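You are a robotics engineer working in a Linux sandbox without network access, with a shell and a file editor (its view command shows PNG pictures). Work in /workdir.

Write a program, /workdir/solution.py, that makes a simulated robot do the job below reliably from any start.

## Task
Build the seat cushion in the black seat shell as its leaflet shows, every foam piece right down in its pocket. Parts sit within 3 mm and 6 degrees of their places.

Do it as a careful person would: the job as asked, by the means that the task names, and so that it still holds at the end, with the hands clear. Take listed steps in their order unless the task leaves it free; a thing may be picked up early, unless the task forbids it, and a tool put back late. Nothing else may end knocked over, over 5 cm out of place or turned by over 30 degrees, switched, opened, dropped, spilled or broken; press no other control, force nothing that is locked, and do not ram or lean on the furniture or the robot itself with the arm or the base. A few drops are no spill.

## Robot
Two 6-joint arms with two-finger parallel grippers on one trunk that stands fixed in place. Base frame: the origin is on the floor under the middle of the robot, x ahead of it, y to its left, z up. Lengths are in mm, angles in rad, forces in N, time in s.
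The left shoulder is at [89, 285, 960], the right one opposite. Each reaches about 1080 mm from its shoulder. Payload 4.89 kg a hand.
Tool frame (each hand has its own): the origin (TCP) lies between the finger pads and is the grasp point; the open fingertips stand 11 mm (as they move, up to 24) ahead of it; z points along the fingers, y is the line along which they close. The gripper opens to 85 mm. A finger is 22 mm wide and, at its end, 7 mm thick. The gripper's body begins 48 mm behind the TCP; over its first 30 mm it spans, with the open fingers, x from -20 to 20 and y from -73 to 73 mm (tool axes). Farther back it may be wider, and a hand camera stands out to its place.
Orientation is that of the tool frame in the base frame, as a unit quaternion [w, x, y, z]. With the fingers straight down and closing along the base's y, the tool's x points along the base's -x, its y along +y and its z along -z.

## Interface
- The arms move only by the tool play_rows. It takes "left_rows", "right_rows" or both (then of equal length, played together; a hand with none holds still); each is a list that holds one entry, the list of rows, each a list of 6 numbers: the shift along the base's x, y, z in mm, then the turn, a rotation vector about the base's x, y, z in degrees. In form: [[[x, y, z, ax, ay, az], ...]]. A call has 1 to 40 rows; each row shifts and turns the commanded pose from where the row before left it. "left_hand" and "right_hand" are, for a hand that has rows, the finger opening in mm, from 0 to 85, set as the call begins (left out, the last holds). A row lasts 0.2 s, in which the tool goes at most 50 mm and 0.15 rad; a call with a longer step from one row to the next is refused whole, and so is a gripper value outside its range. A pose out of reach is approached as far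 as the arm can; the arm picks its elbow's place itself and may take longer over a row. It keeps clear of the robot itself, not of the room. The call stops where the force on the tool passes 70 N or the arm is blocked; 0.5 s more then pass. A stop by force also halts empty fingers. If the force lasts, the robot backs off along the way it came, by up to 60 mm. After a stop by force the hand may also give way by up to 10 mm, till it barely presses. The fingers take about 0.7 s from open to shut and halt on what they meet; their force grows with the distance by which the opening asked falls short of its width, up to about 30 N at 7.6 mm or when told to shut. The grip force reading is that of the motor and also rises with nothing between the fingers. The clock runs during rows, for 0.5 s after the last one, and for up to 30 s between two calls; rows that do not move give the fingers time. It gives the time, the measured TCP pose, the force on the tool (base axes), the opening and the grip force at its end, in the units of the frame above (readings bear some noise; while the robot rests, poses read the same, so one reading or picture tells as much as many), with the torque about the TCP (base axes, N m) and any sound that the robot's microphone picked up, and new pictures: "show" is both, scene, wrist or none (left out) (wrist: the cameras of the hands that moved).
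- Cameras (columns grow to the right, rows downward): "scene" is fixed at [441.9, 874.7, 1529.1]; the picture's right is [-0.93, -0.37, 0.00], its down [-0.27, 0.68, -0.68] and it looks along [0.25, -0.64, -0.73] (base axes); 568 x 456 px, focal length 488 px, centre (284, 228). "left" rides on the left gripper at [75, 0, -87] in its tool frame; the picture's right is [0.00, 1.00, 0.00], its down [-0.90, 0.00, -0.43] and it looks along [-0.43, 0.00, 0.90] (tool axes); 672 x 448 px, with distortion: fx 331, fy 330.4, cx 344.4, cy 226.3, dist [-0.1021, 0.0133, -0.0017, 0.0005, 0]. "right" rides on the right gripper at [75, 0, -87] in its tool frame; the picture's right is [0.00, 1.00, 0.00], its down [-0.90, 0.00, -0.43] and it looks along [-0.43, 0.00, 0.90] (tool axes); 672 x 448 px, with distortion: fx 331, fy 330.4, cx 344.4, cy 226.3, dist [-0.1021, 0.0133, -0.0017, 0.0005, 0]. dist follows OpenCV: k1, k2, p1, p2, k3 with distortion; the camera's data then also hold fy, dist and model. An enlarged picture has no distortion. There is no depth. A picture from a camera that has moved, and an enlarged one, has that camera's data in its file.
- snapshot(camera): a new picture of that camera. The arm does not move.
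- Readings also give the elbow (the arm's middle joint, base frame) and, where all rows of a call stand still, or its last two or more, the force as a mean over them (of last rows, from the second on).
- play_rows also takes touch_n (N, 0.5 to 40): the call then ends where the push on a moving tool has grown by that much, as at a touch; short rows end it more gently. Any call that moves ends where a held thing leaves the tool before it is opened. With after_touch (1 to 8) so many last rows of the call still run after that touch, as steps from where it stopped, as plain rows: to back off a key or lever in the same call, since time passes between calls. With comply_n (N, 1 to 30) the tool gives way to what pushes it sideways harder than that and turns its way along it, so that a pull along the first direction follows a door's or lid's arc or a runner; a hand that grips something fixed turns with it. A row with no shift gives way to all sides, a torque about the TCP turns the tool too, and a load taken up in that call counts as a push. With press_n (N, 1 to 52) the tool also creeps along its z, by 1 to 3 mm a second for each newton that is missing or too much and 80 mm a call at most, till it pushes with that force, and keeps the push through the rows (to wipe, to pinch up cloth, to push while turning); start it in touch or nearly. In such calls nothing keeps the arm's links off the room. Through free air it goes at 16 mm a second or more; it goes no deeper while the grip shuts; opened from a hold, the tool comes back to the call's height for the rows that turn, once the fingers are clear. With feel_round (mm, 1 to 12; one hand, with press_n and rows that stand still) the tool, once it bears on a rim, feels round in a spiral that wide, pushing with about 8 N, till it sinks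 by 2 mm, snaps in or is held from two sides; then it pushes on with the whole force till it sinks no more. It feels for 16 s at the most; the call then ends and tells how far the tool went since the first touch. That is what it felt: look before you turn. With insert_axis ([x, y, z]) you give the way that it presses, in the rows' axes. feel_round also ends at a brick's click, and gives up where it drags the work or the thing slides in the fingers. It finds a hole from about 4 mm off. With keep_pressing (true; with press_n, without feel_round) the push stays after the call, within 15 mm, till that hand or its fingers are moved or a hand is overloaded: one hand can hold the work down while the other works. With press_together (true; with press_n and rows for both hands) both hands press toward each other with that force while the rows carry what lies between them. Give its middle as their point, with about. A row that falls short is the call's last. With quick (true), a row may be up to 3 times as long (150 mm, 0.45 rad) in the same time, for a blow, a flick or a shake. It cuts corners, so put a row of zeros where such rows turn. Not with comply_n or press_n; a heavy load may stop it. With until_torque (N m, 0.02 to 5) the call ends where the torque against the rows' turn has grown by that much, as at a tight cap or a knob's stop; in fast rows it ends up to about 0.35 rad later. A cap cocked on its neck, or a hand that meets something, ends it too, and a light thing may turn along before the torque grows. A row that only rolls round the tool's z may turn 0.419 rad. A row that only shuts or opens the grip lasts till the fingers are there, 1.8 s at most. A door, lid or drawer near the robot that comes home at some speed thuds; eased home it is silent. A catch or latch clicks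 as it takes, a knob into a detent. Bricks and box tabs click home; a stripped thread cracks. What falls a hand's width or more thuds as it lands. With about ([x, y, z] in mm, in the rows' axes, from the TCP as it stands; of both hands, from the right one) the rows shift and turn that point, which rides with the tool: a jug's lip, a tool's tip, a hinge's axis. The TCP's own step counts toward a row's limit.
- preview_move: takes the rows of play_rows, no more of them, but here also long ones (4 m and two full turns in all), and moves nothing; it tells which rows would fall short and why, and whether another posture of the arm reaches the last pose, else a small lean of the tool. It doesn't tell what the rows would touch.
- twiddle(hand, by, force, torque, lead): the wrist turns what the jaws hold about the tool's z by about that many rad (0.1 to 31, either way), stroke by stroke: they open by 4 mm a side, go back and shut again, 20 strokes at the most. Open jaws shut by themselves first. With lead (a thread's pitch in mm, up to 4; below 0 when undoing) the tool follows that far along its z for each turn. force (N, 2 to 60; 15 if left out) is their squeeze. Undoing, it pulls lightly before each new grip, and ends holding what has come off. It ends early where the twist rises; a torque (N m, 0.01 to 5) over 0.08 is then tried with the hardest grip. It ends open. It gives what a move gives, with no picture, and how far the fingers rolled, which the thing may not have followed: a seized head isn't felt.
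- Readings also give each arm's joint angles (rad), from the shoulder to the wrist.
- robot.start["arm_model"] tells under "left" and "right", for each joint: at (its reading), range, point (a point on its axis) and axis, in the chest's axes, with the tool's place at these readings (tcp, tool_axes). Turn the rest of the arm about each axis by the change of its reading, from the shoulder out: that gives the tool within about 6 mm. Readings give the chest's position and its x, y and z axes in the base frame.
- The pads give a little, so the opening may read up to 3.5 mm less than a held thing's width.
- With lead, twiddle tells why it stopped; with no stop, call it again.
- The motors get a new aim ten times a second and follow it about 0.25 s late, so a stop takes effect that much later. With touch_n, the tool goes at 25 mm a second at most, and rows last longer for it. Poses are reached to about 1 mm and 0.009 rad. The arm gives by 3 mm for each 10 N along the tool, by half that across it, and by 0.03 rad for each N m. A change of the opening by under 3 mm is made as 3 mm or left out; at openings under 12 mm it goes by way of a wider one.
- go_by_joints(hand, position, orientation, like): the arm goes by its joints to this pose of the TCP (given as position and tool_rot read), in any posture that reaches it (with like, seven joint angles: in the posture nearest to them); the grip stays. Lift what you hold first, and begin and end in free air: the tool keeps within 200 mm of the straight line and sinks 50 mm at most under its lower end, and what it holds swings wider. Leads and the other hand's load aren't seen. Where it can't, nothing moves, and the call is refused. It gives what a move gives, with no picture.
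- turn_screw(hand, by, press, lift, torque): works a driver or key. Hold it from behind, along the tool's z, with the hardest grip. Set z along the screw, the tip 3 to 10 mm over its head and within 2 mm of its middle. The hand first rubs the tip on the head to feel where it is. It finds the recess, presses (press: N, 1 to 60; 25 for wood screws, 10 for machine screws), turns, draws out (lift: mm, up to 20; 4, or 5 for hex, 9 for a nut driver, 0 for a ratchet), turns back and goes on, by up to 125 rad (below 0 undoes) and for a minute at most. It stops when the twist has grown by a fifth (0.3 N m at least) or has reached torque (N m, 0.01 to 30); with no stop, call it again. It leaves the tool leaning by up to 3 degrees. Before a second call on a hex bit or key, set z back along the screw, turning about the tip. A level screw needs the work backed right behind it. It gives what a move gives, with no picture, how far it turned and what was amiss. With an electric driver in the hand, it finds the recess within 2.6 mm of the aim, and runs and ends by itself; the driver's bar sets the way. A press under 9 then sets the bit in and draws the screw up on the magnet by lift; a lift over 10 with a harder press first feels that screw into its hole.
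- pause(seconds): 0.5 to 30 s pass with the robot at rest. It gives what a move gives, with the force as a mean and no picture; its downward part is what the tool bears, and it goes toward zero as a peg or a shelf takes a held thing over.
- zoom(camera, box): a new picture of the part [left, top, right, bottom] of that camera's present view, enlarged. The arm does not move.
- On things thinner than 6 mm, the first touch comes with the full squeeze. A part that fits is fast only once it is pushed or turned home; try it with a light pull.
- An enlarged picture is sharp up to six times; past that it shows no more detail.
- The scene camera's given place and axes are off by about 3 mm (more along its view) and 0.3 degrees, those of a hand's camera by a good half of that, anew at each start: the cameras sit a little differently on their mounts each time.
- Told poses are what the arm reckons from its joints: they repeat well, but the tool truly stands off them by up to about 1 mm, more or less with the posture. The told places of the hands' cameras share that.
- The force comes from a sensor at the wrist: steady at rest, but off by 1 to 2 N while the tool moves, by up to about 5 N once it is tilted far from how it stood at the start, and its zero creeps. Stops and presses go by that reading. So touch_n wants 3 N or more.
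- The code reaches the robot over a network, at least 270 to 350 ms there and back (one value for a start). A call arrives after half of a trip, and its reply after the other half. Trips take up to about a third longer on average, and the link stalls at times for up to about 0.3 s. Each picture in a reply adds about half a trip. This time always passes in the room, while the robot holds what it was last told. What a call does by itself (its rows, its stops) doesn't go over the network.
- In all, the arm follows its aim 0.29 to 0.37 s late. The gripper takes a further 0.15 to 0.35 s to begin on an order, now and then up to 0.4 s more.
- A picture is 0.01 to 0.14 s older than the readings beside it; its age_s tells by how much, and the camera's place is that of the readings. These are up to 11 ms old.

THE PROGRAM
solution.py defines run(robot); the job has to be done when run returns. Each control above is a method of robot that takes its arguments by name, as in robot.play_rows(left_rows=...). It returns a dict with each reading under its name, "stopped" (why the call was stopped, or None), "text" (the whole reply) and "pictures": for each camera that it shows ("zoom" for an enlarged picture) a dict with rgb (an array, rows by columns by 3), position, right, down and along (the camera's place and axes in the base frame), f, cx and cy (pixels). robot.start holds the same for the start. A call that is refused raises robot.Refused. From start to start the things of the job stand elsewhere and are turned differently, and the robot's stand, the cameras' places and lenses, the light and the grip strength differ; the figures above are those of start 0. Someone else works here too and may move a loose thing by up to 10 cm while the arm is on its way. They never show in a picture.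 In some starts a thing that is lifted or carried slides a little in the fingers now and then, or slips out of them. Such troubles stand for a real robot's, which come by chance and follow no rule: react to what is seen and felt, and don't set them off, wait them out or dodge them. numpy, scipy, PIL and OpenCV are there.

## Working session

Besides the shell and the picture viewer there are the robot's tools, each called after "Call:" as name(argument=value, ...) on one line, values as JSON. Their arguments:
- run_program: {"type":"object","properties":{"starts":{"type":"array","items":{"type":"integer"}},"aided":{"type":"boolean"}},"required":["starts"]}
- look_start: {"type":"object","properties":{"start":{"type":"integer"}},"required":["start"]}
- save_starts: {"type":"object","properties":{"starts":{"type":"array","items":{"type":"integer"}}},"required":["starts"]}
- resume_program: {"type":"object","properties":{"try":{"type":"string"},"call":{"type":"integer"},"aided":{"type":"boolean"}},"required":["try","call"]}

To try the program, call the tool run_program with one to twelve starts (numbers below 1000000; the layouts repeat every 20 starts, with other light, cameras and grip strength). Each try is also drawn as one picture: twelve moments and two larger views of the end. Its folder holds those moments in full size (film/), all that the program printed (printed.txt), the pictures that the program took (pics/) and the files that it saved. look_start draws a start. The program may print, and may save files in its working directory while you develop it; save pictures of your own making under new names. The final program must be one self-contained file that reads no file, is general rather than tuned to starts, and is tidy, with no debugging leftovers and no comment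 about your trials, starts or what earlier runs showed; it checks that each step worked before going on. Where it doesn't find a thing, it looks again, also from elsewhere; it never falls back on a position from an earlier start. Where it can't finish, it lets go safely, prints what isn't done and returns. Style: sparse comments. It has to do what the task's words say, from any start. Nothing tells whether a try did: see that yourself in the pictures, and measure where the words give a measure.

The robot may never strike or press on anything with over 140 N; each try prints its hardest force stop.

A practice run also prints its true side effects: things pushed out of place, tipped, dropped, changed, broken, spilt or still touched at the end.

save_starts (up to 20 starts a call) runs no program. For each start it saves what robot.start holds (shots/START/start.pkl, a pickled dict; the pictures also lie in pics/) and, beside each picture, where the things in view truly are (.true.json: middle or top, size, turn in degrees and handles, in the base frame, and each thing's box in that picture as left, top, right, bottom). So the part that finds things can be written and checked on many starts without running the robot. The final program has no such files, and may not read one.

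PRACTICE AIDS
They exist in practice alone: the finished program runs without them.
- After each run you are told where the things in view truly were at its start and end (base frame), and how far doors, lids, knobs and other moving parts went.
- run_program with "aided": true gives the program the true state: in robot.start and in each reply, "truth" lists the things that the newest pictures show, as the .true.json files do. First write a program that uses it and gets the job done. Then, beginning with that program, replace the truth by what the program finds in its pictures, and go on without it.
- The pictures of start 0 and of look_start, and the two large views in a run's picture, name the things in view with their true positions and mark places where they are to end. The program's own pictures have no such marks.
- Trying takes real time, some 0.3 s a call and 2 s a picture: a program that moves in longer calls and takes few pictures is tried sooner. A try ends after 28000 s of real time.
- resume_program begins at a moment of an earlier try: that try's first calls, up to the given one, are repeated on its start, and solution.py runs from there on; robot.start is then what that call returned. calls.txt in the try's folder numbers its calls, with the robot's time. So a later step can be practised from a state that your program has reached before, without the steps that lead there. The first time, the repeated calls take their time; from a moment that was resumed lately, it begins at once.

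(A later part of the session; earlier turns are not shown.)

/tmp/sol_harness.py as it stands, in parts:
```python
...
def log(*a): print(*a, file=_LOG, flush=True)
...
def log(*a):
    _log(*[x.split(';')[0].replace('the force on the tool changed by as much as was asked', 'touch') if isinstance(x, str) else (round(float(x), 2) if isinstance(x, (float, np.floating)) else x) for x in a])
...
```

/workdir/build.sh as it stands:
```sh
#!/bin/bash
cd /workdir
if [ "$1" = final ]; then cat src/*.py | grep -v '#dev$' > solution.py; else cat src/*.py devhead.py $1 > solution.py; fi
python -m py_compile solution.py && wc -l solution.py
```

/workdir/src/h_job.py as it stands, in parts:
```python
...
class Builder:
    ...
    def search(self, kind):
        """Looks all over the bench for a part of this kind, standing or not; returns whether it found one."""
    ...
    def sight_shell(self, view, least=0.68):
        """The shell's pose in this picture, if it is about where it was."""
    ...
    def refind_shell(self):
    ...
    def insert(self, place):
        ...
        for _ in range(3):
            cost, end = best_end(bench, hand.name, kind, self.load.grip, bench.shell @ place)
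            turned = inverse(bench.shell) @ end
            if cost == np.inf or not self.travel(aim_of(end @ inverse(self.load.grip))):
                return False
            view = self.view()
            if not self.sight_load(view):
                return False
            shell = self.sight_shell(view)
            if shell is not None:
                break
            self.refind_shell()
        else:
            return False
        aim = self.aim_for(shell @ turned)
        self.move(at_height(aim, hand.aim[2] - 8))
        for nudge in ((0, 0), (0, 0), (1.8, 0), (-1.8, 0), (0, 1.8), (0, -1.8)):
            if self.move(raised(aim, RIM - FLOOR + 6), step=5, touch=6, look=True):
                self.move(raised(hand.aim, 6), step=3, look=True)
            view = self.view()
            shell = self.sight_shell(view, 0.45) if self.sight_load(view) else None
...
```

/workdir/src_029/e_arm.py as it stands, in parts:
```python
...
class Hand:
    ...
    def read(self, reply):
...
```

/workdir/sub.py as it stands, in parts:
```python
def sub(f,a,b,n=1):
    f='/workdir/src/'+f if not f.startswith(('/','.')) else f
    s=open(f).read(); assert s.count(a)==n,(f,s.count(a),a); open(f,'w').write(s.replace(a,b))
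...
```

```bash
cd /workdir && python3 - <<'EOF'
import glob,re
out=[]
for f in sorted(glob.glob('runs/0[12]*/log.txt')):
    L=open(f).read().split('\n')
    if not any('close' in l for l in L): continue
    for i,l in enumerate(L):
        if ' insert ' in l:
            for m in L[i:i+4]:
                if m.startswith('   shell'):
                    s=re.search(r'\] ([\d.]+) (\d+)',m); out.append((float(s[1]),int(s[2]),f[5:17])); break
            break
print(len(out),sorted(out)[:12])
EOF
```

```text
80 [(0.0, 0, '011_start169'), (0.39, 111, '011_start162'), (0.93, 269, '022_start352'), (0.94, 297, '010_start141'), (0.96, 275, '016_start201'), (0.97, 269, '016_start202'), (0.97, 270, '021_start301'), (0.97, 273, '011_start166'), (0.97, 274, '022_start341'), (0.97, 276, '017_start232'), (0.97, 277, '021_start306'), (0.98, 270, '011_start163')]
```

```bash
cd /workdir && python - <<'EOF'
from sub import *
sub('h_job.py','''            shell = self.sight_shell(view)
            if shell is not None:
                break
            self.refind_shell()
''','''            # An empty shell that has been moved by a pocket's width still fits fairly well.
            shell = self.sight_shell(view, 0.68 if bench.seated else 0.85)
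            if shell is not None:
                break
            self.refind_shell()
''')
EOF
./build.sh
```

```text
1892 solution.py
```

Call:
run_program(starts=[414,400,247], aided=true)

```text
start 414: the program ran to its end; ended at 706 s after 252 calls; force stops 0; side effects: none; picture: runs/032_start414/film.png
truly, at the start (base frame, mm): black seat shell middle [629.0, 210.0, 748.0], turned -90.0 degrees; green foam cell middle [560.0, 471.0, 768.0], turned 94.0 degrees; blue foam cell middle [802.0, 344.0, 765.0], turned -20.0 degrees; green foam cell middle [505.0, 16.0, 768.0], turned 91.0 degrees; green foam cell middle [844.0, 591.0, 768.0], turned 87.0 degrees; green foam cell middle [490.0, -162.0, 768.0], turned -171.0 degrees; yellow foam cell middle [698.0, 416.0, 762.0], turned -36.0 degrees; blue foam cell middle [633.0, 599.0, 765.0], turned -75.0 degrees; green foam cell middle [732.0, -138.0, 768.0], turned 68.0 degrees; blue foam cell middle [500.0, 589.0, 765.0], turned -162.0 degrees; yellow foam cell middle [703.0, 0.0, 762.0], turned 54.0 degrees; yellow foam cell middle [796.0, 483.0, 762.0], turned 109.0 degrees; blue foam cell middle [714.0, 561.0, 765.0], turned -163.0 degrees; grey hip guide middle [824.0, 3.0, 781.0], turned -27.0 degrees; grey hip guide middle [615.0, -83.0, 781.0], turned -70.0 degrees; orange knee pommel middle [814.0, -126.0, 782.0], turned 40.0 degrees
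truly, at the end (base frame, mm): black seat shell middle [629.0, 210.0, 748.0], turned -90.0 degrees; green foam cell middle [650.0, 123.0, 774.0], turned 90.0 degrees; blue foam cell middle [708.0, 297.0, 771.0], turned 0.0 degrees; green foam cell middle [650.0, 297.0, 774.0], turned 90.0 degrees; green foam cell middle [592.0, 181.0, 774.0], turned 90.0 degrees; green foam cell middle [592.0, 297.0, 774.0], turned 180.0 degrees; yellow foam cell middle [708.0, 180.0, 768.0], turned 0.0 degrees; blue foam cell middle [651.0, 181.0, 771.0], turned -90.0 degrees; green foam cell middle [592.0, 123.0, 774.0], turned 90.0 degrees; blue foam cell middle [592.0, 239.0, 771.0], turned 180.0 degrees; yellow foam cell middle [650.0, 239.0, 768.0], turned 90.0 degrees; yellow foam cell middle [709.0, 239.0, 768.0], turned 90.0 degrees; blue foam cell middle [708.0, 122.0, 771.0], turned -180.0 degrees; grey hip guide middle [680.0, 78.0, 787.0], turned -90.0 degrees; grey hip guide middle [679.0, 342.0, 787.0], turned -90.0 degrees; orange knee pommel middle [541.0, 210.0, 788.0], turned -90.0 degrees
A green cell has left the fingers; looking for it.

start 400: the program ran to its end; ended at 812 s after 292 calls; force stops 0; side effects: none; picture: runs/032_start400/film.png
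truly, at the start (base frame, mm): black seat shell middle [720.0, 219.0, 748.0], turned -90.0 degrees; green foam cell middle [579.0, 442.0, 768.0], turned 43.0 degrees; blue foam cell middle [698.0, 553.0, 765.0], turned 170.0 degrees; green foam cell middle [904.0, 1.0, 768.0], turned -21.0 degrees; green foam cell middle [904.0, 358.0, 768.0], turned -102.0 degrees; green foam cell middle [716.0, -84.0, 768.0], turned 178.0 degrees; yellow foam cell middle [693.0, 443.0, 762.0], turned 85.0 degrees; blue foam cell middle [903.0, 246.0, 765.0], turned 42.0 degrees; green foam cell middle [931.0, 87.0, 768.0], turned -134.0 degrees; blue foam cell middle [591.0, 550.0, 765.0], turned -41.0 degrees; yellow foam cell middle [892.0, -100.0, 762.0], turned 150.0 degrees; yellow foam cell middle [875.0, 574.0, 762.0], turned 1.0 degrees; blue foam cell middle [848.0, 490.0, 765.0], turned -135.0 degrees; grey hip guide middle [646.0, -144.0, 781.0], turned -164.0 degrees; grey hip guide middle [807.0, -11.0, 781.0], turned -176.0 degrees; orange knee pommel middle [701.0, 6.0, 782.0], turned 41.0 degrees
truly, at the end (base frame, mm): black seat shell middle [720.0, 219.0, 748.0], turned -90.0 degrees; green foam cell middle [682.0, 306.0, 774.0], turned 0.0 degrees; blue foam cell middle [740.0, 189.0, 771.0], turned -180.0 degrees; green foam cell middle [682.0, 189.0, 774.0], turned 0.0 degrees; green foam cell middle [740.0, 306.0, 774.0], turned -90.0 degrees; green foam cell middle [740.0, 131.0, 774.0], turned -180.0 degrees; yellow foam cell middle [799.0, 248.0, 768.0], turned 90.0 degrees; blue foam cell middle [799.0, 132.0, 771.0], turned 0.0 degrees; green foam cell middle [682.0, 132.0, 774.0], turned -90.0 degrees; blue foam cell middle [799.0, 306.0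, 771.0], turned 0.0 degrees; yellow foam cell middle [740.0, 248.0, 768.0], turned -180.0 degrees; yellow foam cell middle [799.0, 190.0, 768.0], turned 0.0 degrees; blue foam cell middle [682.0, 247.0, 771.0], turned -90.0 degrees; grey hip guide middle [770.0, 87.0, 787.0], turned -90.0 degrees; grey hip guide middle [769.0, 350.0, 787.0], turned -90.0 degrees; orange knee pommel middle [632.0, 218.0, 788.0], turned -90.0 degrees
A yellow cell has left the fingers; looking for it.

start 247: the program ran to its end; ended at 709 s after 259 calls; force stops 0; side effects: none; picture: runs/032_start247/film.png
truly, at the start (base frame, mm): black seat shell middle [711.0, 183.0, 748.0], turned -173.0 degrees; green foam cell middle [602.0, 419.0, 768.0], turned -140.0 degrees; blue foam cell middle [749.0, 545.0, 765.0], turned -86.0 degrees; green foam cell middle [616.0, -18.0, 768.0], turned -103.0 degrees; green foam cell middle [845.0, 369.0, 768.0], turned -170.0 degrees; green foam cell middle [523.0, -16.0, 768.0], turned 131.0 degrees; yellow foam cell middle [719.0, 465.0, 762.0], turned 141.0 degrees; blue foam cell middle [527.0, 557.0, 765.0], turned 38.0 degrees; green foam cell middle [712.0, -36.0, 768.0], turned -61.0 degrees; blue foam cell middle [627.0, 522.0, 765.0], turned 18.0 degrees; yellow foam cell middle [749.0, -164.0, 762.0], turned -25.0 degrees; yellow foam cell middle [884.0, 553.0, 762.0], turned 125.0 degrees; blue foam cell middle [884.0, 469.0, 765.0], turned -106.0 degrees; grey hip guide middle [563.0, -90.0, 781.0], turned -90.0 degrees; grey hip guide middle [571.0, -160.0, 781.0], turned 74.0 degrees; orange knee pommel middle [838.0, -59.0, 782.0], turned -112.0 degrees
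truly, at the end (base frame, mm): black seat shell middle [711.0, 183.0, 748.0], turned -173.0 degrees; green foam cell middle [677.0, 216.0, 774.0], turned -173.0 degrees; blue foam cell middle [685.0, 158.0, 771.0], turned -83.0 degrees; green foam cell middle [620.0, 209.0, 774.0], turned -173.0 degrees; green foam cell middle [627.0, 151.0, 774.0], turned -173.0 degrees; green foam cell middle [792.0, 230.0, 774.0], turned 97.0 degrees; yellow foam cell middle [750.0, 108.0, 768.0], turned -173.0 degrees; blue foam cell middle [807.0, 115.0, 771.0], turned 7.0 degrees; green foam cell middle [800.0, 172.0, 774.0], turned -83.0 degrees; blue foam cell middle [735.0, 223.0, 771.0], turned 7.0 degrees; yellow foam cell middle [742.0, 166.0, 768.0], turned 7.0 degrees; yellow foam cell middle [692.0, 101.0, 768.0], turned 97.0 degrees; blue foam cell middle [635.0, 93.0, 771.0], turned -83.0 degrees; grey hip guide middle [848.0, 149.0, 787.0], turned -173.0 degrees; grey hip guide middle [586.0, 117.0, 787.0], turned 7.0 degrees; orange knee pommel middle [701.0, 269.0, 788.0], turned -173.0 degrees
truly, parts that move: white spares box right side turns from 90 (shut) to 0 (open) degrees: 0 at the start, 0 to 0 on the way, 0 at the end
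```

Call:
run_program(starts=[414,247])

```text
start 414: the program ran to its end; ended at 789 s after 266 calls; force stops 0; side effects: none; picture: runs/033_start414/film.png
truly, at the start (base frame, mm): black seat shell middle [629.0, 210.0, 748.0], turned -90.0 degrees; green foam cell middle [560.0, 471.0, 768.0], turned 94.0 degrees; blue foam cell middle [802.0, 344.0, 765.0], turned -20.0 degrees; green foam cell middle [505.0, 16.0, 768.0], turned 91.0 degrees; green foam cell middle [844.0, 591.0, 768.0], turned 87.0 degrees; green foam cell middle [490.0, -162.0, 768.0], turned -171.0 degrees; yellow foam cell middle [698.0, 416.0, 762.0], turned -36.0 degrees; blue foam cell middle [633.0, 599.0, 765.0], turned -75.0 degrees; green foam cell middle [732.0, -138.0, 768.0], turned 68.0 degrees; blue foam cell middle [500.0, 589.0, 765.0], turned -162.0 degrees; yellow foam cell middle [703.0, 0.0, 762.0], turned 54.0 degrees; yellow foam cell middle [796.0, 483.0, 762.0], turned 109.0 degrees; blue foam cell middle [714.0, 561.0, 765.0], turned -163.0 degrees; grey hip guide middle [824.0, 3.0, 781.0], turned -27.0 degrees; grey hip guide middle [615.0, -83.0, 781.0], turned -70.0 degrees; orange knee pommel middle [814.0, -126.0, 782.0], turned 40.0 degrees
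truly, at the end (base frame, mm): black seat shell middle [629.0, 210.0, 748.0], turned -90.0 degrees; green foam cell middle [650.0, 123.0, 774.0], turned 90.0 degrees; blue foam cell middle [708.0, 297.0, 771.0], turned 0.0 degrees; green foam cell middle [650.0, 297.0, 774.0], turned 90.0 degrees; green foam cell middle [592.0, 181.0, 774.0], turned 90.0 degrees; green foam cell middle [592.0, 297.0, 774.0], turned 180.0 degrees; yellow foam cell middle [708.0, 181.0, 768.0], turned 0.0 degrees; blue foam cell middle [650.0, 181.0, 771.0], turned -90.0 degrees; green foam cell middle [593.0, 122.0, 774.0], turned 90.0 degrees; blue foam cell middle [592.0, 238.0, 771.0], turned 180.0 degrees; yellow foam cell middle [650.0, 239.0, 768.0], turned 90.0 degrees; yellow foam cell middle [708.0, 239.0, 768.0], turned 90.0 degrees; blue foam cell middle [708.0, 122.0, 771.0], turned 180.0 degrees; grey hip guide middle [679.0, 79.0, 787.0], turned -90.0 degrees; grey hip guide middle [679.0, 341.0, 787.0], turned 90.0 degrees; orange knee pommel middle [542.0, 210.0, 788.0], turned -90.0 degrees
A hip guide has left the fingers; looking for it.

start 247: the program ran to its end; ended at 705 s after 259 calls; force stops 0; side effects: none; picture: runs/033_start247/film.png
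truly, at the start (base frame, mm): black seat shell middle [711.0, 183.0, 748.0], turned -173.0 degrees; green foam cell middle [602.0, 419.0, 768.0], turned -140.0 degrees; blue foam cell middle [749.0, 545.0, 765.0], turned -86.0 degrees; green foam cell middle [616.0, -18.0, 768.0], turned -103.0 degrees; green foam cell middle [845.0, 369.0, 768.0], turned -170.0 degrees; green foam cell middle [523.0, -16.0, 768.0], turned 131.0 degrees; yellow foam cell middle [719.0, 465.0, 762.0], turned 141.0 degrees; blue foam cell middle [527.0, 557.0, 765.0], turned 38.0 degrees; green foam cell middle [712.0, -36.0, 768.0], turned -61.0 degrees; blue foam cell middle [627.0, 522.0, 765.0], turned 18.0 degrees; yellow foam cell middle [749.0, -164.0, 762.0], turned -25.0 degrees; yellow foam cell middle [884.0, 553.0, 762.0], turned 125.0 degrees; blue foam cell middle [884.0, 469.0, 765.0], turned -106.0 degrees; grey hip guide middle [563.0, -90.0, 781.0], turned -90.0 degrees; grey hip guide middle [571.0, -160.0, 781.0], turned 74.0 degrees; orange knee pommel middle [838.0, -59.0, 782.0], turned -112.0 degrees
truly, at the end (base frame, mm): black seat shell middle [711.0, 183.0, 748.0], turned -173.0 degrees; green foam cell middle [677.0, 216.0, 774.0], turned -172.0 degrees; blue foam cell middle [685.0, 158.0, 771.0], turned -83.0 degrees; green foam cell middle [620.0, 209.0, 774.0], turned -173.0 degrees; green foam cell middle [627.0, 151.0, 774.0], turned -172.0 degrees; green foam cell middle [792.0, 230.0, 774.0], turned 97.0 degrees; yellow foam cell middle [750.0, 108.0, 768.0], turned -173.0 degrees; blue foam cell middle [807.0, 115.0, 771.0], turned 7.0 degrees; green foam cell middle [800.0, 172.0, 774.0], turned -83.0 degrees; blue foam cell middle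 [735.0, 223.0, 771.0], turned 7.0 degrees; yellow foam cell middle [743.0, 165.0, 768.0], turned 8.0 degrees; yellow foam cell middle [692.0, 100.0, 768.0], turned 97.0 degrees; blue foam cell middle [634.0, 93.0, 771.0], turned -83.0 degrees; grey hip guide middle [847.0, 149.0, 787.0], turned -173.0 degrees; grey hip guide middle [587.0, 117.0, 787.0], turned 7.0 degrees; orange knee pommel middle [700.0, 269.0, 788.0], turned -173.0 degrees
truly, parts that move: white spares box right side turns from 90 (shut) to 0 (open) degrees: 0 at the start, 0 to 0 on the way, 0 at the end
```

```bash
cd /workdir && grep -H "close\|refind\|DROP\|^!" runs/033_*/log.txt | cut -c1-170; ./build.sh final; awk 'length>120' solution.py; grep -n "log(\|record(\|#dev\|open(" solution.py | grep -v "np.log(" ; python -m pyflakes solution.py 2>&1 | head; cp -r src src_034; cp solution.py solution_034.py
```

```text
runs/033_start247/log.txt:close [ 711.57  180.03  737.05    0.01   -0.03 -172.86] 1.0 434
runs/033_start247/log.txt:close [ 711.36  180.02  737.01   -0.05    0.02 -172.87] 0.99 363
runs/033_start247/log.txt:!doubtful 0
runs/033_start414/log.txt:close [631.53 208.33 738.33   0.13  -0.14 -89.76] 0.99 425
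runs/033_start414/log.txt:close [631.61 208.66 738.16   0.13  -0.11 -89.72] 0.99 412
runs/033_start414/log.txt:DROPPED hip guide [641.8   76.2  923.2   12.97   0.35]
runs/033_start414/log.txt:!examine grey [641.8  76.2 923.2]
runs/033_start414/log.txt:!rescue grey lean 90.99 ('left', array([727.54, -10.38, 758.7 ,  11.03,  40.  ]), 1, 82, 85)
runs/033_start414/log.txt:!examine grey [560.   -92.   795.19]
runs/033_start414/log.txt:!rescue grey lean 92.96 ('left', array([ 578.37, -119.09,  830.11,  120.31,   30.  ]), 0, 22, np.float64(52.000000000000114))
runs/033_start414/log.txt:!doubtful 0
1848 solution.py
186:# A hue is log(red / green), log(blue / green). Each colour has a hue relative to the wood's,
python3.13: No module named pyflakes
```

Call:
run_program(starts=[500,501,502,503,504,505,506,507,508,509,510,511])

```text
start 500: the program ran to its end; ended at 771 s after 271 calls; force stops 0; side effects: none; picture: runs/034_start500/film.png
truly, at the start (base frame, mm): black seat shell middle [720.0, 219.0, 748.0], turned -90.0 degrees; green foam cell middle [579.0, 442.0, 768.0], turned 43.0 degrees; blue foam cell middle [698.0, 553.0, 765.0], turned 170.0 degrees; green foam cell middle [904.0, 1.0, 768.0], turned -21.0 degrees; green foam cell middle [904.0, 358.0, 768.0], turned -102.0 degrees; green foam cell middle [716.0, -84.0, 768.0], turned 178.0 degrees; yellow foam cell middle [693.0, 443.0, 762.0], turned 85.0 degrees; blue foam cell middle [903.0, 246.0, 765.0], turned 42.0 degrees; green foam cell middle [931.0, 87.0, 768.0], turned -134.0 degrees; blue foam cell middle [591.0, 550.0, 765.0], turned -41.0 degrees; yellow foam cell middle [892.0, -100.0, 762.0], turned 150.0 degrees; yellow foam cell middle [875.0, 574.0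, 762.0], turned 1.0 degrees; blue foam cell middle [848.0, 490.0, 765.0], turned -135.0 degrees; grey hip guide middle [646.0, -144.0, 781.0], turned -164.0 degrees; grey hip guide middle [807.0, -11.0, 781.0], turned -176.0 degrees; orange knee pommel middle [701.0, 6.0, 782.0], turned 41.0 degrees
truly, at the end (base frame, mm): black seat shell middle [720.0, 219.0, 748.0], turned -90.0 degrees; green foam cell middle [683.0, 306.0, 774.0], turned 0.0 degrees; blue foam cell middle [741.0, 189.0, 771.0], turned -180.0 degrees; green foam cell middle [683.0, 189.0, 774.0], turned 0.0 degrees; green foam cell middle [740.0, 306.0, 774.0], turned -90.0 degrees; green foam cell middle [741.0, 131.0, 774.0], turned -180.0 degrees; yellow foam cell middle [799.0, 248.0, 768.0], turned 90.0 degrees; blue foam cell middle [799.0, 132.0, 771.0], turned 0.0 degrees; green foam cell middle [683.0, 131.0, 774.0], turned -90.0 degrees; blue foam cell middle [798.0, 306.0, 771.0], turned 0.0 degrees; yellow foam cell middle [740.0, 248.0, 768.0], turned -180.0 degrees; yellow foam cell middle [799.0, 190.0, 768.0], turned 0.0 degrees; blue foam cell middle [682.0, 248.0, 771.0], turned 180.0 degrees; grey hip guide middle [770.0, 88.0, 787.0], turned -89.0 degrees; grey hip guide middle [769.0, 351.0, 787.0], turned -90.0 degrees; orange knee pommel middle [632.0, 218.0, 788.0], turned -90.0 degrees

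start 501: the program ran to its end; ended at 612 s after 233 calls; force stops 0; side effects: none; picture: runs/034_start501/film.png
truly, at the start (base frame, mm): black seat shell middle [579.0, 160.0, 748.0], turned -90.0 degrees; green foam cell middle [555.0, 376.0, 768.0], turned 83.0 degrees; blue foam cell middle [562.0, 451.0, 765.0], turned -86.0 degrees; green foam cell middle [664.0, -146.0, 768.0], turned -102.0 degrees; green foam cell middle [644.0, 426.0, 768.0], turned 107.0 degrees; green foam cell middle [660.0, -44.0, 768.0], turned 158.0 degrees; yellow foam cell middle [461.0, 423.0, 762.0], turned 38.0 degrees; blue foam cell middle [466.0, 537.0, 765.0], turned -44.0 degrees; green foam cell middle [778.0, 74.0, 768.0], turned -155.0 degrees; blue foam cell middle [565.0, 546.0, 765.0], turned -161.0 degrees; yellow foam cell middle [768.0, -38.0, 762.0], turned -29.0 degrees; yellow foam cell middle [769.0, 207.0, 762.0], turned -6.0 degrees; blue foam cell middle [735.0, 528.0, 765.0], turned -18.0 degrees; grey hip guide middle [417.0, 90.0, 781.0], turned 14.0 degrees; grey hip guide middle [542.0, -115.0, 781.0], turned -86.0 degrees; orange knee pommel middle [867.0, -199.0, 782.0], turned 0.0 degrees
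truly, at the end (base frame, mm): black seat shell middle [579.0, 160.0, 748.0], turned -90.0 degrees; green foam cell middle [542.0, 131.0, 774.0], turned 90.0 degrees; blue foam cell middle [658.0, 247.0, 771.0], turned -90.0 degrees; green foam cell middle [542.0, 247.0, 774.0], turned -90.0 degrees; green foam cell middle [542.0, 73.0, 774.0], turned 90.0 degrees; green foam cell middle [600.0, 247.0, 774.0], turned -180.0 degrees; yellow foam cell middle [600.0, 189.0, 768.0], turned 0.0 degrees; blue foam cell middle [600.0, 131.0, 771.0], turned 0.0 degrees; green foam cell middle [600.0, 73.0, 774.0], turned 180.0 degrees; blue foam cell middle [658.0, 73.0, 771.0], turned -180.0 degrees; yellow foam cell middle [658.0, 131.0, 768.0], turned 0.0 degrees; yellow foam cell middle [658.0, 189.0, 768.0], turned 0.0 degrees; blue foam cell middle [542.0, 189.0, 771.0], turned 0.0 degrees; grey hip guide middle [629.0, 29.0, 787.0], turned 90.0 degrees; grey hip guide middle [629.0, 291.0, 787.0], turned -90.0 degrees; orange knee pommel middle [491.0, 160.0, 788.0], turned 90.0 degrees

start 502: the program ran to its end; ended at 622 s after 237 calls; force stops 0; side effects: none; picture: runs/034_start502/film.png
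truly, at the start (base frame, mm): black seat shell middle [579.0, 160.0, 748.0], turned -90.0 degrees; green foam cell middle [509.0, 356.0, 768.0], turned -80.0 degrees; blue foam cell middle [502.0, 547.0, 765.0], turned 104.0 degrees; green foam cell middle [703.0, -81.0, 768.0], turned 95.0 degrees; green foam cell middle [550.0, 444.0, 768.0], turned 54.0 degrees; green foam cell middle [419.0, 148.0, 768.0], turned -82.0 degrees; yellow foam cell middle [597.0, 361.0, 762.0], turned 7.0 degrees; blue foam cell middle [748.0, 127.0, 765.0], turned -113.0 degrees; green foam cell middle [601.0, -87.0, 768.0], turned -81.0 degrees; blue foam cell middle [448.0, 445.0, 765.0], turned -151.0 degrees; yellow foam cell middle [462.0, -39.0, 762.0], turned -174.0 degrees; yellow foam cell middle [714.0, 511.0, 762.0], turned 27.0 degrees; blue foam cell middle [730.0, 410.0, 765.0], turned -13.0 degrees; grey hip guide middle [516.0, -178.0, 781.0], turned -33.0 degrees; grey hip guide middle [839.0, -112.0, 781.0], turned -167.0 degrees; orange knee pommel middle [706.0, -158.0, 782.0], turned -150.0 degrees
truly, at the end (base frame, mm): black seat shell middle [583.0, 105.0, 748.0], turned -92.0 degrees; green foam cell middle [548.0, 193.0, 774.0], turned -92.0 degrees; blue foam cell middle [546.0, 135.0, 771.0], turned 89.0 degrees; green foam cell middle [544.0, 19.0, 774.0], turned 179.0 degrees; green foam cell middle [544.0, 77.0, 774.0], turned 89.0 degrees; green foam cell middle [601.0, 17.0, 774.0], turned -92.0 degrees; yellow foam cell middle [663.0, 132.0, 768.0], turned -1.0 degrees; blue foam cell middle [664.0, 190.0, 771.0], turned -91.0 degrees; green foam cell middle [606.0, 192.0, 774.0], turned -92.0 degrees; blue foam cell middle [602.0,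 76.0, 771.0], turned 179.0 degrees; yellow foam cell middle [661.0, 74.0, 768.0], turned 179.0 degrees; yellow foam cell middle [605.0, 133.0, 768.0], turned -1.0 degrees; blue foam cell middle [659.0, 16.0, 771.0], turned -2.0 degrees; grey hip guide middle [636.0, 235.0, 787.0], turned -92.0 degrees; grey hip guide middle [629.0, -28.0, 787.0], turned -92.0 degrees; orange knee pommel middle [495.0, 108.0, 788.0], turned -91.0 degrees

start 503: the program ran to its end; ended at 743 s after 269 calls; force stops 0; side effects: none; picture: runs/034_start503/film.png
truly, at the start (base frame, mm): black seat shell middle [729.0, 160.0, 748.0], turned -90.0 degrees; green foam cell middle [598.0, 444.0, 768.0], turned 14.0 degrees; blue foam cell middle [917.0, 285.0, 765.0], turned -33.0 degrees; green foam cell middle [933.0, 136.0, 768.0], turned -160.0 degrees; green foam cell middle [886.0, 393.0, 768.0], turned -8.0 degrees; green foam cell middle [584.0, -33.0, 768.0], turned -178.0 degrees; yellow foam cell middle [777.0, 410.0, 762.0], turned 129.0 degrees; blue foam cell middle [685.0, 400.0, 765.0], turned 143.0 degrees; green foam cell middle [1004.0, -111.0, 768.0], turned 2.0 degrees; blue foam cell middle [934.0, 508.0, 765.0], turned -118.0 degrees; yellow foam cell middle [681.0, -60.0, 762.0], turned 81.0 degrees; yellow foam cell middle [679.0, 503.0, 762.0], turned -106.0 degrees; blue foam cell middle [850.0, 545.0, 765.0], turned 79.0 degrees; grey hip guide middle [636.0, -206.0, 781.0], turned -75.0 degrees; grey hip guide middle [821.0, -59.0, 781.0], turned 58.0 degrees; orange knee pommel middle [804.0, -207.0, 782.0], turned 111.0 degrees
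truly, at the end (base frame, mm): black seat shell middle [729.0, 160.0, 748.0], turned -90.0 degrees; green foam cell middle [692.0, 247.0, 774.0], turned 0.0 degrees; blue foam cell middle [808.0, 72.0, 771.0], turned 0.0 degrees; green foam cell middle [692.0, 131.0, 774.0], turned -180.0 degrees; green foam cell middle [750.0, 73.0, 774.0], turned 0.0 degrees; green foam cell middle [750.0, 247.0, 774.0], turned 180.0 degrees; yellow foam cell middle [808.0, 189.0, 768.0], turned 90.0 degrees; blue foam cell middle [808.0, 247.0, 771.0], turned -180.0 degrees; green foam cell middle [692.0, 73.0, 774.0], turned 0.0 degrees; blue foam cell middle [692.0, 189.0, 771.0], turned -90.0 degrees; yellow foam cell middle [750.0, 189.0, 768.0], turned 90.0 degrees; yellow foam cell middle [808.0, 131.0, 768.0], turned -90.0 degrees; blue foam cell middle [750.0, 131.0, 771.0], turned 90.0 degrees; grey hip guide middle [779.0, 291.0, 787.0], turned -90.0 degrees; grey hip guide middle [779.0, 28.0, 787.0], turned 90.0 degrees; orange knee pommel middle [641.0, 160.0, 788.0], turned -90.0 degrees
A blue cell has left the fingers; looking for it.

start 504: the program ran to its end; ended at 676 s after 247 calls; force stops 0; side effects: none; picture: runs/034_start504/film.png
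truly, at the start (base frame, mm): black seat shell middle [445.0, 97.0, 748.0], turned -97.0 degrees; green foam cell middle [364.0, 375.0, 768.0], turned -39.0 degrees; blue foam cell middle [658.0, 225.0, 765.0], turned 173.0 degrees; green foam cell middle [524.0, -270.0, 768.0], turned -17.0 degrees; green foam cell middle [658.0, 329.0, 768.0], turned -97.0 degrees; green foam cell middle [625.0, -128.0, 768.0], turned 107.0 degrees; yellow foam cell middle [476.0, 312.0, 762.0], turned -60.0 degrees; blue foam cell middle [632.0, 135.0, 765.0], turned 145.0 degrees; green foam cell middle [628.0, 55.0, 768.0], turned -93.0 degrees; blue foam cell middle [492.0, 412.0, 765.0], turned 171.0 degrees; yellow foam cell middle [689.0, -277.0, 762.0], turned -111.0 degrees; yellow foam cell middle [580.0, 421.0, 762.0], turned 167.0 degrees; blue foam cell middle [516.0, 494.0, 765.0], turned 179.0 degrees; grey hip guide middle [425.0, -131.0, 781.0], turned 64.0 degrees; grey hip guide middle [439.0, -246.0, 781.0], turned 157.0 degrees; orange knee pommel middle [531.0, -185.0, 782.0], turned -138.0 degrees
truly, at the end (base frame, mm): black seat shell middle [445.0, 97.0, 748.0], turned -97.0 degrees; green foam cell middle [405.0, 73.0, 774.0], turned -7.0 degrees; blue foam cell middle [513.0, 1.0, 771.0], turned 173.0 degrees; green foam cell middle [398.0, 15.0, 774.0], turned -97.0 degrees; green foam cell middle [419.0, 189.0, 774.0], turned -97.0 degrees; green foam cell middle [456.0, 8.0, 774.0], turned 83.0 degrees; yellow foam cell middle [527.0, 116.0, 768.0], turned -97.0 degrees; blue foam cell middle [534.0, 174.0, 771.0], turned 173.0 degrees; green foam cell middle [477.0, 181.0, 774.0], turned -97.0 degrees; blue foam cell middle [412.0, 131.0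, 771.0], turned 173.0 degrees; yellow foam cell middle [469.0, 123.0, 768.0], turned -97.0 degrees; yellow foam cell middle [521.0, 59.0, 768.0], turned 173.0 degrees; blue foam cell middle [463.0, 66.0, 771.0], turned 173.0 degrees; grey hip guide middle [511.0, 221.0, 787.0], turned 83.0 degrees; grey hip guide middle [480.0, -40.0, 787.0], turned 83.0 degrees; orange knee pommel middle [358.0, 108.0, 788.0], turned -97.0 degrees
A green cell has left the fingers; looking for it.

start 505: the program ran to its end; ended at 655 s after 235 calls; force stops 0; side effects: none; picture: runs/034_start505/film.png
truly, at the start (base frame, mm): black seat shell middle [471.0, 111.0, 748.0], turned -89.0 degrees; green foam cell middle [340.0, 334.0, 768.0], turned 32.0 degrees; blue foam cell middle [540.0, 381.0, 765.0], turned -61.0 degrees; green foam cell middle [567.0, -111.0, 768.0], turned -18.0 degrees; green foam cell middle [673.0, 490.0, 768.0], turned 47.0 degrees; green foam cell middle [361.0, -148.0, 768.0], turned -105.0 degrees; yellow foam cell middle [651.0, 140.0, 762.0], turned -145.0 degrees; blue foam cell middle [432.0, 372.0, 765.0], turned -126.0 degrees; green foam cell middle [803.0, -179.0, 768.0], turned -1.0 degrees; blue foam cell middle [346.0, 487.0, 765.0], turned -153.0 degrees; yellow foam cell middle [530.0, -266.0, 762.0], turned 81.0 degrees; yellow foam cell middle [533.0, 511.0, 762.0], turned 141.0 degrees; blue foam cell middle [629.0, 376.0, 765.0], turned 17.0 degrees; grey hip guide middle [318.0, 17.0, 781.0], turned -176.0 degrees; grey hip guide middle [595.0, -183.0, 781.0], turned -80.0 degrees; orange knee pommel middle [361.0, -269.0, 782.0], turned 142.0 degrees
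truly, at the end (base frame, mm): black seat shell middle [471.0, 111.0, 748.0], turned -89.0 degrees; green foam cell middle [493.0, 25.0, 774.0], turned 1.0 degrees; blue foam cell middle [548.0, 200.0, 771.0], turned -89.0 degrees; green foam cell middle [432.0, 198.0, 774.0], turned -89.0 degrees; green foam cell middle [434.0, 82.0, 774.0], turned 91.0 degrees; green foam cell middle [490.0, 199.0, 774.0], turned -89.0 degrees; yellow foam cell middle [549.0, 142.0, 768.0], turned -179.0 degrees; blue foam cell middle [551.0, 26.0, 771.0], turned -89.0 degrees; green foam cell middle [435.0, 24.0, 774.0], turned 1.0 degrees; blue foam cell middle [433.0, 140.0, 771.0], turned -179.0 degrees; yellow foam cell middle [551.0, 84.0, 768.0], turned 91.0 degrees; yellow foam cell middle [492.0, 141.0, 768.0], turned -179.0 degrees; blue foam cell middle [492.0, 83.0, 771.0], turned 1.0 degrees; grey hip guide middle [523.0, -19.0, 787.0], turned -89.0 degrees; grey hip guide middle [519.0, 244.0, 787.0], turned -89.0 degrees; orange knee pommel middle [383.0, 109.0, 788.0], turned 91.0 degrees

start 506: the program ran to its end; ended at 660 s after 240 calls; force stops 0; side effects: none; picture: runs/034_start506/film.png
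truly, at the start (base frame, mm): black seat shell middle [511.0, 113.0, 748.0], turned -91.0 degrees; green foam cell middle [402.0, 490.0, 768.0], turned 137.0 degrees; blue foam cell middle [549.0, 316.0, 765.0], turned -98.0 degrees; green foam cell middle [525.0, -96.0, 768.0], turned -112.0 degrees; green foam cell middle [622.0, 357.0, 768.0], turned -92.0 degrees; green foam cell middle [321.0, -59.0, 768.0], turned -96.0 degrees; yellow foam cell middle [483.0, 473.0, 762.0], turned 93.0 degrees; blue foam cell middle [356.0, 360.0, 765.0], turned 71.0 degrees; green foam cell middle [383.0, -170.0, 768.0], turned -168.0 degrees; blue foam cell middle [351.0, 247.0, 765.0], turned 92.0 degrees; yellow foam cell middle [628.0, -153.0, 762.0], turned -71.0 degrees; yellow foam cell middle [327.0, 70.0, 762.0], turned -163.0 degrees; blue foam cell middle [589.0, 495.0, 765.0], turned -55.0 degrees; grey hip guide middle [627.0, -269.0, 781.0], turned -131.0 degrees; grey hip guide middle [476.0, -207.0, 781.0], turned 170.0 degrees; orange knee pommel middle [738.0, -232.0, 782.0], turned -73.0 degrees
truly, at the end (base frame, mm): black seat shell middle [511.0, 113.0, 748.0], turned -91.0 degrees; green foam cell middle [472.0, 26.0, 774.0], turned 179.0 degrees; blue foam cell middle [588.0, 24.0, 771.0], turned -91.0 degrees; green foam cell middle [534.0, 200.0, 774.0], turned -91.0 degrees; green foam cell middle [473.0, 85.0, 774.0], turned -91.0 degrees; green foam cell middle [529.0, 25.0, 774.0], turned -91.0 degrees; yellow foam cell middle [533.0, 141.0, 768.0], turned 89.0 degrees; blue foam cell middle [531.0, 83.0, 771.0], turned 89.0 degrees; green foam cell middle [476.0, 201.0, 774.0], turned 179.0 degrees; blue foam cell middle [591.0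, 198.0, 771.0], turned 89.0 degrees; yellow foam cell middle [589.0, 82.0, 768.0], turned -91.0 degrees; yellow foam cell middle [590.0, 140.0, 768.0], turned 179.0 degrees; blue foam cell middle [474.0, 143.0, 771.0], turned -91.0 degrees; grey hip guide middle [564.0, 244.0, 787.0], turned -91.0 degrees; grey hip guide middle [557.0, -20.0, 787.0], turned 89.0 degrees; orange knee pommel middle [423.0, 115.0, 788.0], turned 89.0 degrees
A blue cell has left the fingers; looking for it.
A blue cell has left the fingers; looking for it.

start 507: the program ran to its end; ended at 763 s after 264 calls; force stops 0; side effects: none; picture: runs/034_start507/film.png
truly, at the start (base frame, mm): black seat shell middle [711.0, 183.0, 748.0], turned -173.0 degrees; green foam cell middle [602.0, 419.0, 768.0], turned -140.0 degrees; blue foam cell middle [749.0, 545.0, 765.0], turned -86.0 degrees; green foam cell middle [616.0, -18.0, 768.0], turned -103.0 degrees; green foam cell middle [845.0, 369.0, 768.0], turned -170.0 degrees; green foam cell middle [523.0, -16.0, 768.0], turned 131.0 degrees; yellow foam cell middle [719.0, 465.0, 762.0], turned 141.0 degrees; blue foam cell middle [527.0, 557.0, 765.0], turned 38.0 degrees; green foam cell middle [712.0, -36.0, 768.0], turned -61.0 degrees; blue foam cell middle [627.0, 522.0, 765.0], turned 18.0 degrees; yellow foam cell middle [749.0, -164.0, 762.0], turned -25.0 degrees; yellow foam cell middle [884.0, 553.0, 762.0], turned 125.0 degrees; blue foam cell middle [884.0, 469.0, 765.0], turned -106.0 degrees; grey hip guide middle [563.0, -90.0, 781.0], turned -90.0 degrees; grey hip guide middle [571.0, -160.0, 781.0], turned 74.0 degrees; orange knee pommel middle [838.0, -59.0, 782.0], turned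 -112.0 degrees
truly, at the end (base frame, mm): black seat shell middle [711.0, 183.0, 748.0], turned -173.0 degrees; green foam cell middle [678.0, 216.0, 774.0], turned -173.0 degrees; blue foam cell middle [736.0, 223.0, 771.0], turned -83.0 degrees; green foam cell middle [620.0, 209.0, 774.0], turned -173.0 degrees; green foam cell middle [627.0, 151.0, 774.0], turned -173.0 degrees; green foam cell middle [793.0, 230.0, 774.0], turned 97.0 degrees; yellow foam cell middle [750.0, 108.0, 768.0], turned -173.0 degrees; blue foam cell middle [807.0, 115.0, 771.0], turned 7.0 degrees; green foam cell middle [800.0, 172.0, 774.0], turned -83.0 degrees; blue foam cell middle [634.0, 94.0, 771.0], turned 7.0 degrees; yellow foam cell middle [742.0, 165.0, 768.0], turned 7.0 degrees; yellow foam cell middle [692.0, 100.0, 768.0], turned 97.0 degrees; blue foam cell middle [685.0, 158.0, 771.0], turned -83.0 degrees; grey hip guide middle [848.0, 149.0, 787.0], turned -173.0 degrees; grey hip guide middle [587.0, 117.0, 787.0], turned 7.0 degrees; orange knee pommel middle [700.0, 270.0, 788.0], turned -173.0 degrees

start 508: the program ran to its end; ended at 646 s after 235 calls; force stops 0; side effects: none; picture: runs/034_start508/film.png
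truly, at the start (base frame, mm): black seat shell middle [726.0, 156.0, 748.0], turned -97.0 degrees; green foam cell middle [551.0, 53.0, 768.0], turned -79.0 degrees; blue foam cell middle [533.0, 272.0, 765.0], turned -139.0 degrees; green foam cell middle [536.0, -49.0, 768.0], turned -148.0 degrees; green foam cell middle [863.0, 528.0, 768.0], turned 14.0 degrees; green foam cell middle [828.0, -192.0, 768.0], turned 86.0 degrees; yellow foam cell middle [835.0, 402.0, 762.0], turned 62.0 degrees; blue foam cell middle [622.0, 453.0, 765.0], turned 107.0 degrees; green foam cell middle [659.0, -192.0, 768.0], turned 91.0 degrees; blue foam cell middle [556.0, 541.0, 765.0], turned -35.0 degrees; yellow foam cell middle [522.0, 175.0, 762.0], turned 149.0 degrees; yellow foam cell middle [742.0, 387.0, 762.0], turned -96.0 degrees; blue foam cell middle [769.0, 542.0, 765.0], turned 142.0 degrees; grey hip guide middle [744.0, -124.0, 781.0], turned -157.0 degrees; grey hip guide middle [562.0, -162.0, 781.0], turned 63.0 degrees; orange knee pommel middle [905.0, -157.0, 782.0], turned 172.0 degrees
truly, at the end (base frame, mm): black seat shell middle [726.0, 156.0, 748.0], turned -97.0 degrees; green foam cell middle [757.0, 240.0, 774.0], turned -96.0 degrees; blue foam cell middle [743.0, 126.0, 771.0], turned 173.0 degrees; green foam cell middle [737.0, 68.0, 774.0], turned 173.0 degrees; green foam cell middle [685.0, 132.0, 774.0], turned -7.0 degrees; green foam cell middle [678.0, 75.0, 774.0], turned 83.0 degrees; yellow foam cell middle [801.0, 118.0, 768.0], turned 83.0 degrees; blue foam cell middle [794.0, 60.0, 771.0], turned 83.0 degrees; green foam cell middle [700.0, 247.0, 774.0], turned 83.0 degrees; blue foam cell middle [815.0, 234.0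, 771.0], turned -7.0 degrees; yellow foam cell middle [750.0, 183.0, 768.0], turned 173.0 degrees; yellow foam cell middle [808.0, 175.0, 768.0], turned -97.0 degrees; blue foam cell middle [693.0, 190.0, 771.0], turned 173.0 degrees; grey hip guide middle [760.0, 21.0, 787.0], turned -97.0 degrees; grey hip guide middle [791.0, 280.0, 787.0], turned 83.0 degrees; orange knee pommel middle [640.0, 167.0, 788.0], turned -97.0 degrees

start 509: the program ran to its end; ended at 699 s after 251 calls; force stops 0; side effects: none; picture: runs/034_start509/film.png
truly, at the start (base frame, mm): black seat shell middle [626.0, 177.0, 748.0], turned -89.0 degrees; green foam cell middle [491.0, 387.0, 768.0], turned 180.0 degrees; blue foam cell middle [677.0, 507.0, 765.0], turned 35.0 degrees; green foam cell middle [825.0, -82.0, 768.0], turned 36.0 degrees; green foam cell middle [508.0, 538.0, 768.0], turned -157.0 degrees; green foam cell middle [489.0, -32.0, 768.0], turned 155.0 degrees; yellow foam cell middle [466.0, 307.0, 762.0], turned 4.0 degrees; blue foam cell middle [803.0, 276.0, 765.0], turned -139.0 degrees; green foam cell middle [824.0, 138.0, 768.0], turned -69.0 degrees; blue foam cell middle [567.0, 396.0, 765.0], turned 70.0 degrees; yellow foam cell middle [606.0, -100.0, 762.0], turned -99.0 degrees; yellow foam cell middle [718.0, 416.0, 762.0], turned 119.0 degrees; blue foam cell middle [815.0, 474.0, 765.0], turned -121.0 degrees; grey hip guide middle [838.0, -219.0, 781.0], turned -54.0 degrees; grey hip guide middle [692.0, -173.0, 781.0], turned 92.0 degrees; orange knee pommel middle [720.0, -82.0, 782.0], turned 94.0 degrees
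truly, at the end (base frame, mm): black seat shell middle [626.0, 177.0, 748.0], turned -89.0 degrees; green foam cell middle [649.0, 91.0, 774.0], turned -179.0 degrees; blue foam cell middle [647.0, 149.0, 771.0], turned 1.0 degrees; green foam cell middle [591.0, 90.0, 774.0], turned 1.0 degrees; green foam cell middle [589.0, 148.0, 774.0], turned -179.0 degrees; green foam cell middle [587.0, 264.0, 774.0], turned -179.0 degrees; yellow foam cell middle [705.0, 150.0, 768.0], turned 1.0 degrees; blue foam cell middle [703.0, 266.0, 771.0], turned -179.0 degrees; green foam cell middle [645.0, 265.0, 774.0], turned -89.0 degrees; blue foam cell middle [706.0, 92.0, 771.0], turned 91.0 degrees; yellow foam cell middle [646.0, 207.0, 768.0], turned -89.0 degrees; yellow foam cell middle [704.0, 208.0, 768.0], turned 91.0 degrees; blue foam cell middle [588.0, 205.0, 771.0], turned -179.0 degrees; grey hip guide middle [678.0, 47.0, 787.0], turned -89.0 degrees; grey hip guide middle [673.0, 309.0, 787.0], turned 91.0 degrees; orange knee pommel middle [538.0, 176.0, 788.0], turned 91.0 degrees
A yellow cell has left the fingers; looking for it.

start 510: the program ran to its end; ended at 664 s after 235 calls; force stops 0; side effects: none; picture: runs/034_start510/film.png
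truly, at the start (base frame, mm): black seat shell middle [479.0, 110.0, 748.0], turned -90.0 degrees; green foam cell middle [322.0, 212.0, 768.0], turned 81.0 degrees; blue foam cell middle [455.0, 333.0, 765.0], turned 177.0 degrees; green foam cell middle [760.0, -265.0, 768.0], turned 84.0 degrees; green foam cell middle [497.0, 416.0, 768.0], turned 102.0 degrees; green foam cell middle [399.0, -110.0, 768.0], turned -109.0 degrees; yellow foam cell middle [347.0, 384.0, 762.0], turned 112.0 degrees; blue foam cell middle [651.0, 240.0, 765.0], turned -58.0 degrees; green foam cell middle [625.0, -163.0, 768.0], turned -122.0 degrees; blue foam cell middle [347.0, 478.0, 765.0], turned -93.0 degrees; yellow foam cell middle [445.0, -249.0, 762.0], turned -32.0 degrees; yellow foam cell middle [607.0, 408.0, 762.0], turned 176.0 degrees; blue foam cell middle [646.0, 60.0, 765.0], turned 72.0 degrees; grey hip guide middle [332.0, -218.0, 781.0], turned 36.0 degrees; grey hip guide middle [536.0, -239.0, 781.0], turned -19.0 degrees; orange knee pommel middle [481.0, -116.0, 782.0], turned 154.0 degrees
truly, at the end (base frame, mm): black seat shell middle [479.0, 110.0, 748.0], turned -90.0 degrees; green foam cell middle [500.0, 23.0, 774.0], turned 90.0 degrees; blue foam cell middle [558.0, 197.0, 771.0], turned -180.0 degrees; green foam cell middle [442.0, 23.0, 774.0], turned 90.0 degrees; green foam cell middle [442.0, 81.0, 774.0], turned 90.0 degrees; green foam cell middle [442.0, 197.0, 774.0], turned -90.0 degrees; yellow foam cell middle [558.0, 81.0, 768.0], turned 90.0 degrees; blue foam cell middle [442.0, 139.0, 771.0], turned -90.0 degrees; green foam cell middle [500.0, 198.0, 774.0], turned -90.0 degrees; blue foam cell middle [500.0,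 81.0, 771.0], turned -90.0 degrees; yellow foam cell middle [500.0, 139.0, 768.0], turned 0.0 degrees; yellow foam cell middle [558.0, 139.0, 768.0], turned 180.0 degrees; blue foam cell middle [558.0, 23.0, 771.0], turned 90.0 degrees; grey hip guide middle [529.0, 242.0, 787.0], turned 90.0 degrees; grey hip guide middle [529.0, -21.0, 787.0], turned -90.0 degrees; orange knee pommel middle [391.0, 110.0, 788.0], turned -90.0 degrees

start 511: the program ran to its end; ended at 605 s after 230 calls; force stops 0; side effects: none; picture: runs/034_start511/film.png
truly, at the start (base frame, mm): black seat shell middle [516.0, 205.0, 748.0], turned -90.0 degrees; green foam cell middle [388.0, 451.0, 768.0], turned -115.0 degrees; blue foam cell middle [484.0, 443.0, 765.0], turned -104.0 degrees; green foam cell middle [398.0, -127.0, 768.0], turned -130.0 degrees; green foam cell middle [642.0, 555.0, 768.0], turned 125.0 degrees; green foam cell middle [403.0, -22.0, 768.0], turned 28.0 degrees; yellow foam cell middle [585.0, 443.0, 762.0], turned 131.0 degrees; blue foam cell middle [680.0, 369.0, 765.0], turned -178.0 degrees; green foam cell middle [677.0, -107.0, 768.0], turned -65.0 degrees; blue foam cell middle [477.0, 581.0, 765.0], turned -35.0 degrees; yellow foam cell middle [774.0, -107.0, 762.0], turned -94.0 degrees; yellow foam cell middle [684.0, 440.0, 762.0], turned -95.0 degrees; blue foam cell middle [387.0, 537.0, 765.0], turned 56.0 degrees; grey hip guide middle [511.0, -53.0, 781.0], turned 58.0 degrees; grey hip guide middle [652.0, -1.0, 781.0], turned -61.0 degrees; orange knee pommel middle [706.0, 297.0, 782.0], turned -159.0 degrees
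truly, at the end (base frame, mm): black seat shell middle [517.0, 205.0, 748.0], turned -90.0 degrees; green foam cell middle [479.0, 176.0, 774.0], turned -90.0 degrees; blue foam cell middle [596.0, 292.0, 771.0], turned -90.0 degrees; green foam cell middle [480.0, 293.0, 774.0], turned -90.0 degrees; green foam cell middle [479.0, 118.0, 774.0], turned 90.0 degrees; green foam cell middle [538.0, 293.0, 774.0], turned 0.0 degrees; yellow foam cell middle [596.0, 234.0, 768.0], turned 90.0 degrees; blue foam cell middle [480.0, 235.0, 771.0], turned -90.0 degrees; green foam cell middle [537.0, 118.0, 774.0], turned -90.0 degrees; blue foam cell middle [596.0, 118.0, 771.0], turned 0.0 degrees; yellow foam cell middle [538.0, 234.0, 768.0], turned -90.0 degrees; yellow foam cell middle [596.0, 176.0, 768.0], turned -91.0 degrees; blue foam cell middle [537.0, 176.0, 771.0], turned 90.0 degrees; grey hip guide middle [567.0, 337.0, 787.0], turned 90.0 degrees; grey hip guide middle [566.0, 73.0, 787.0], turned -90.0 degrees; orange knee pommel middle [429.0, 205.0, 788.0], turned -90.0 degrees
```

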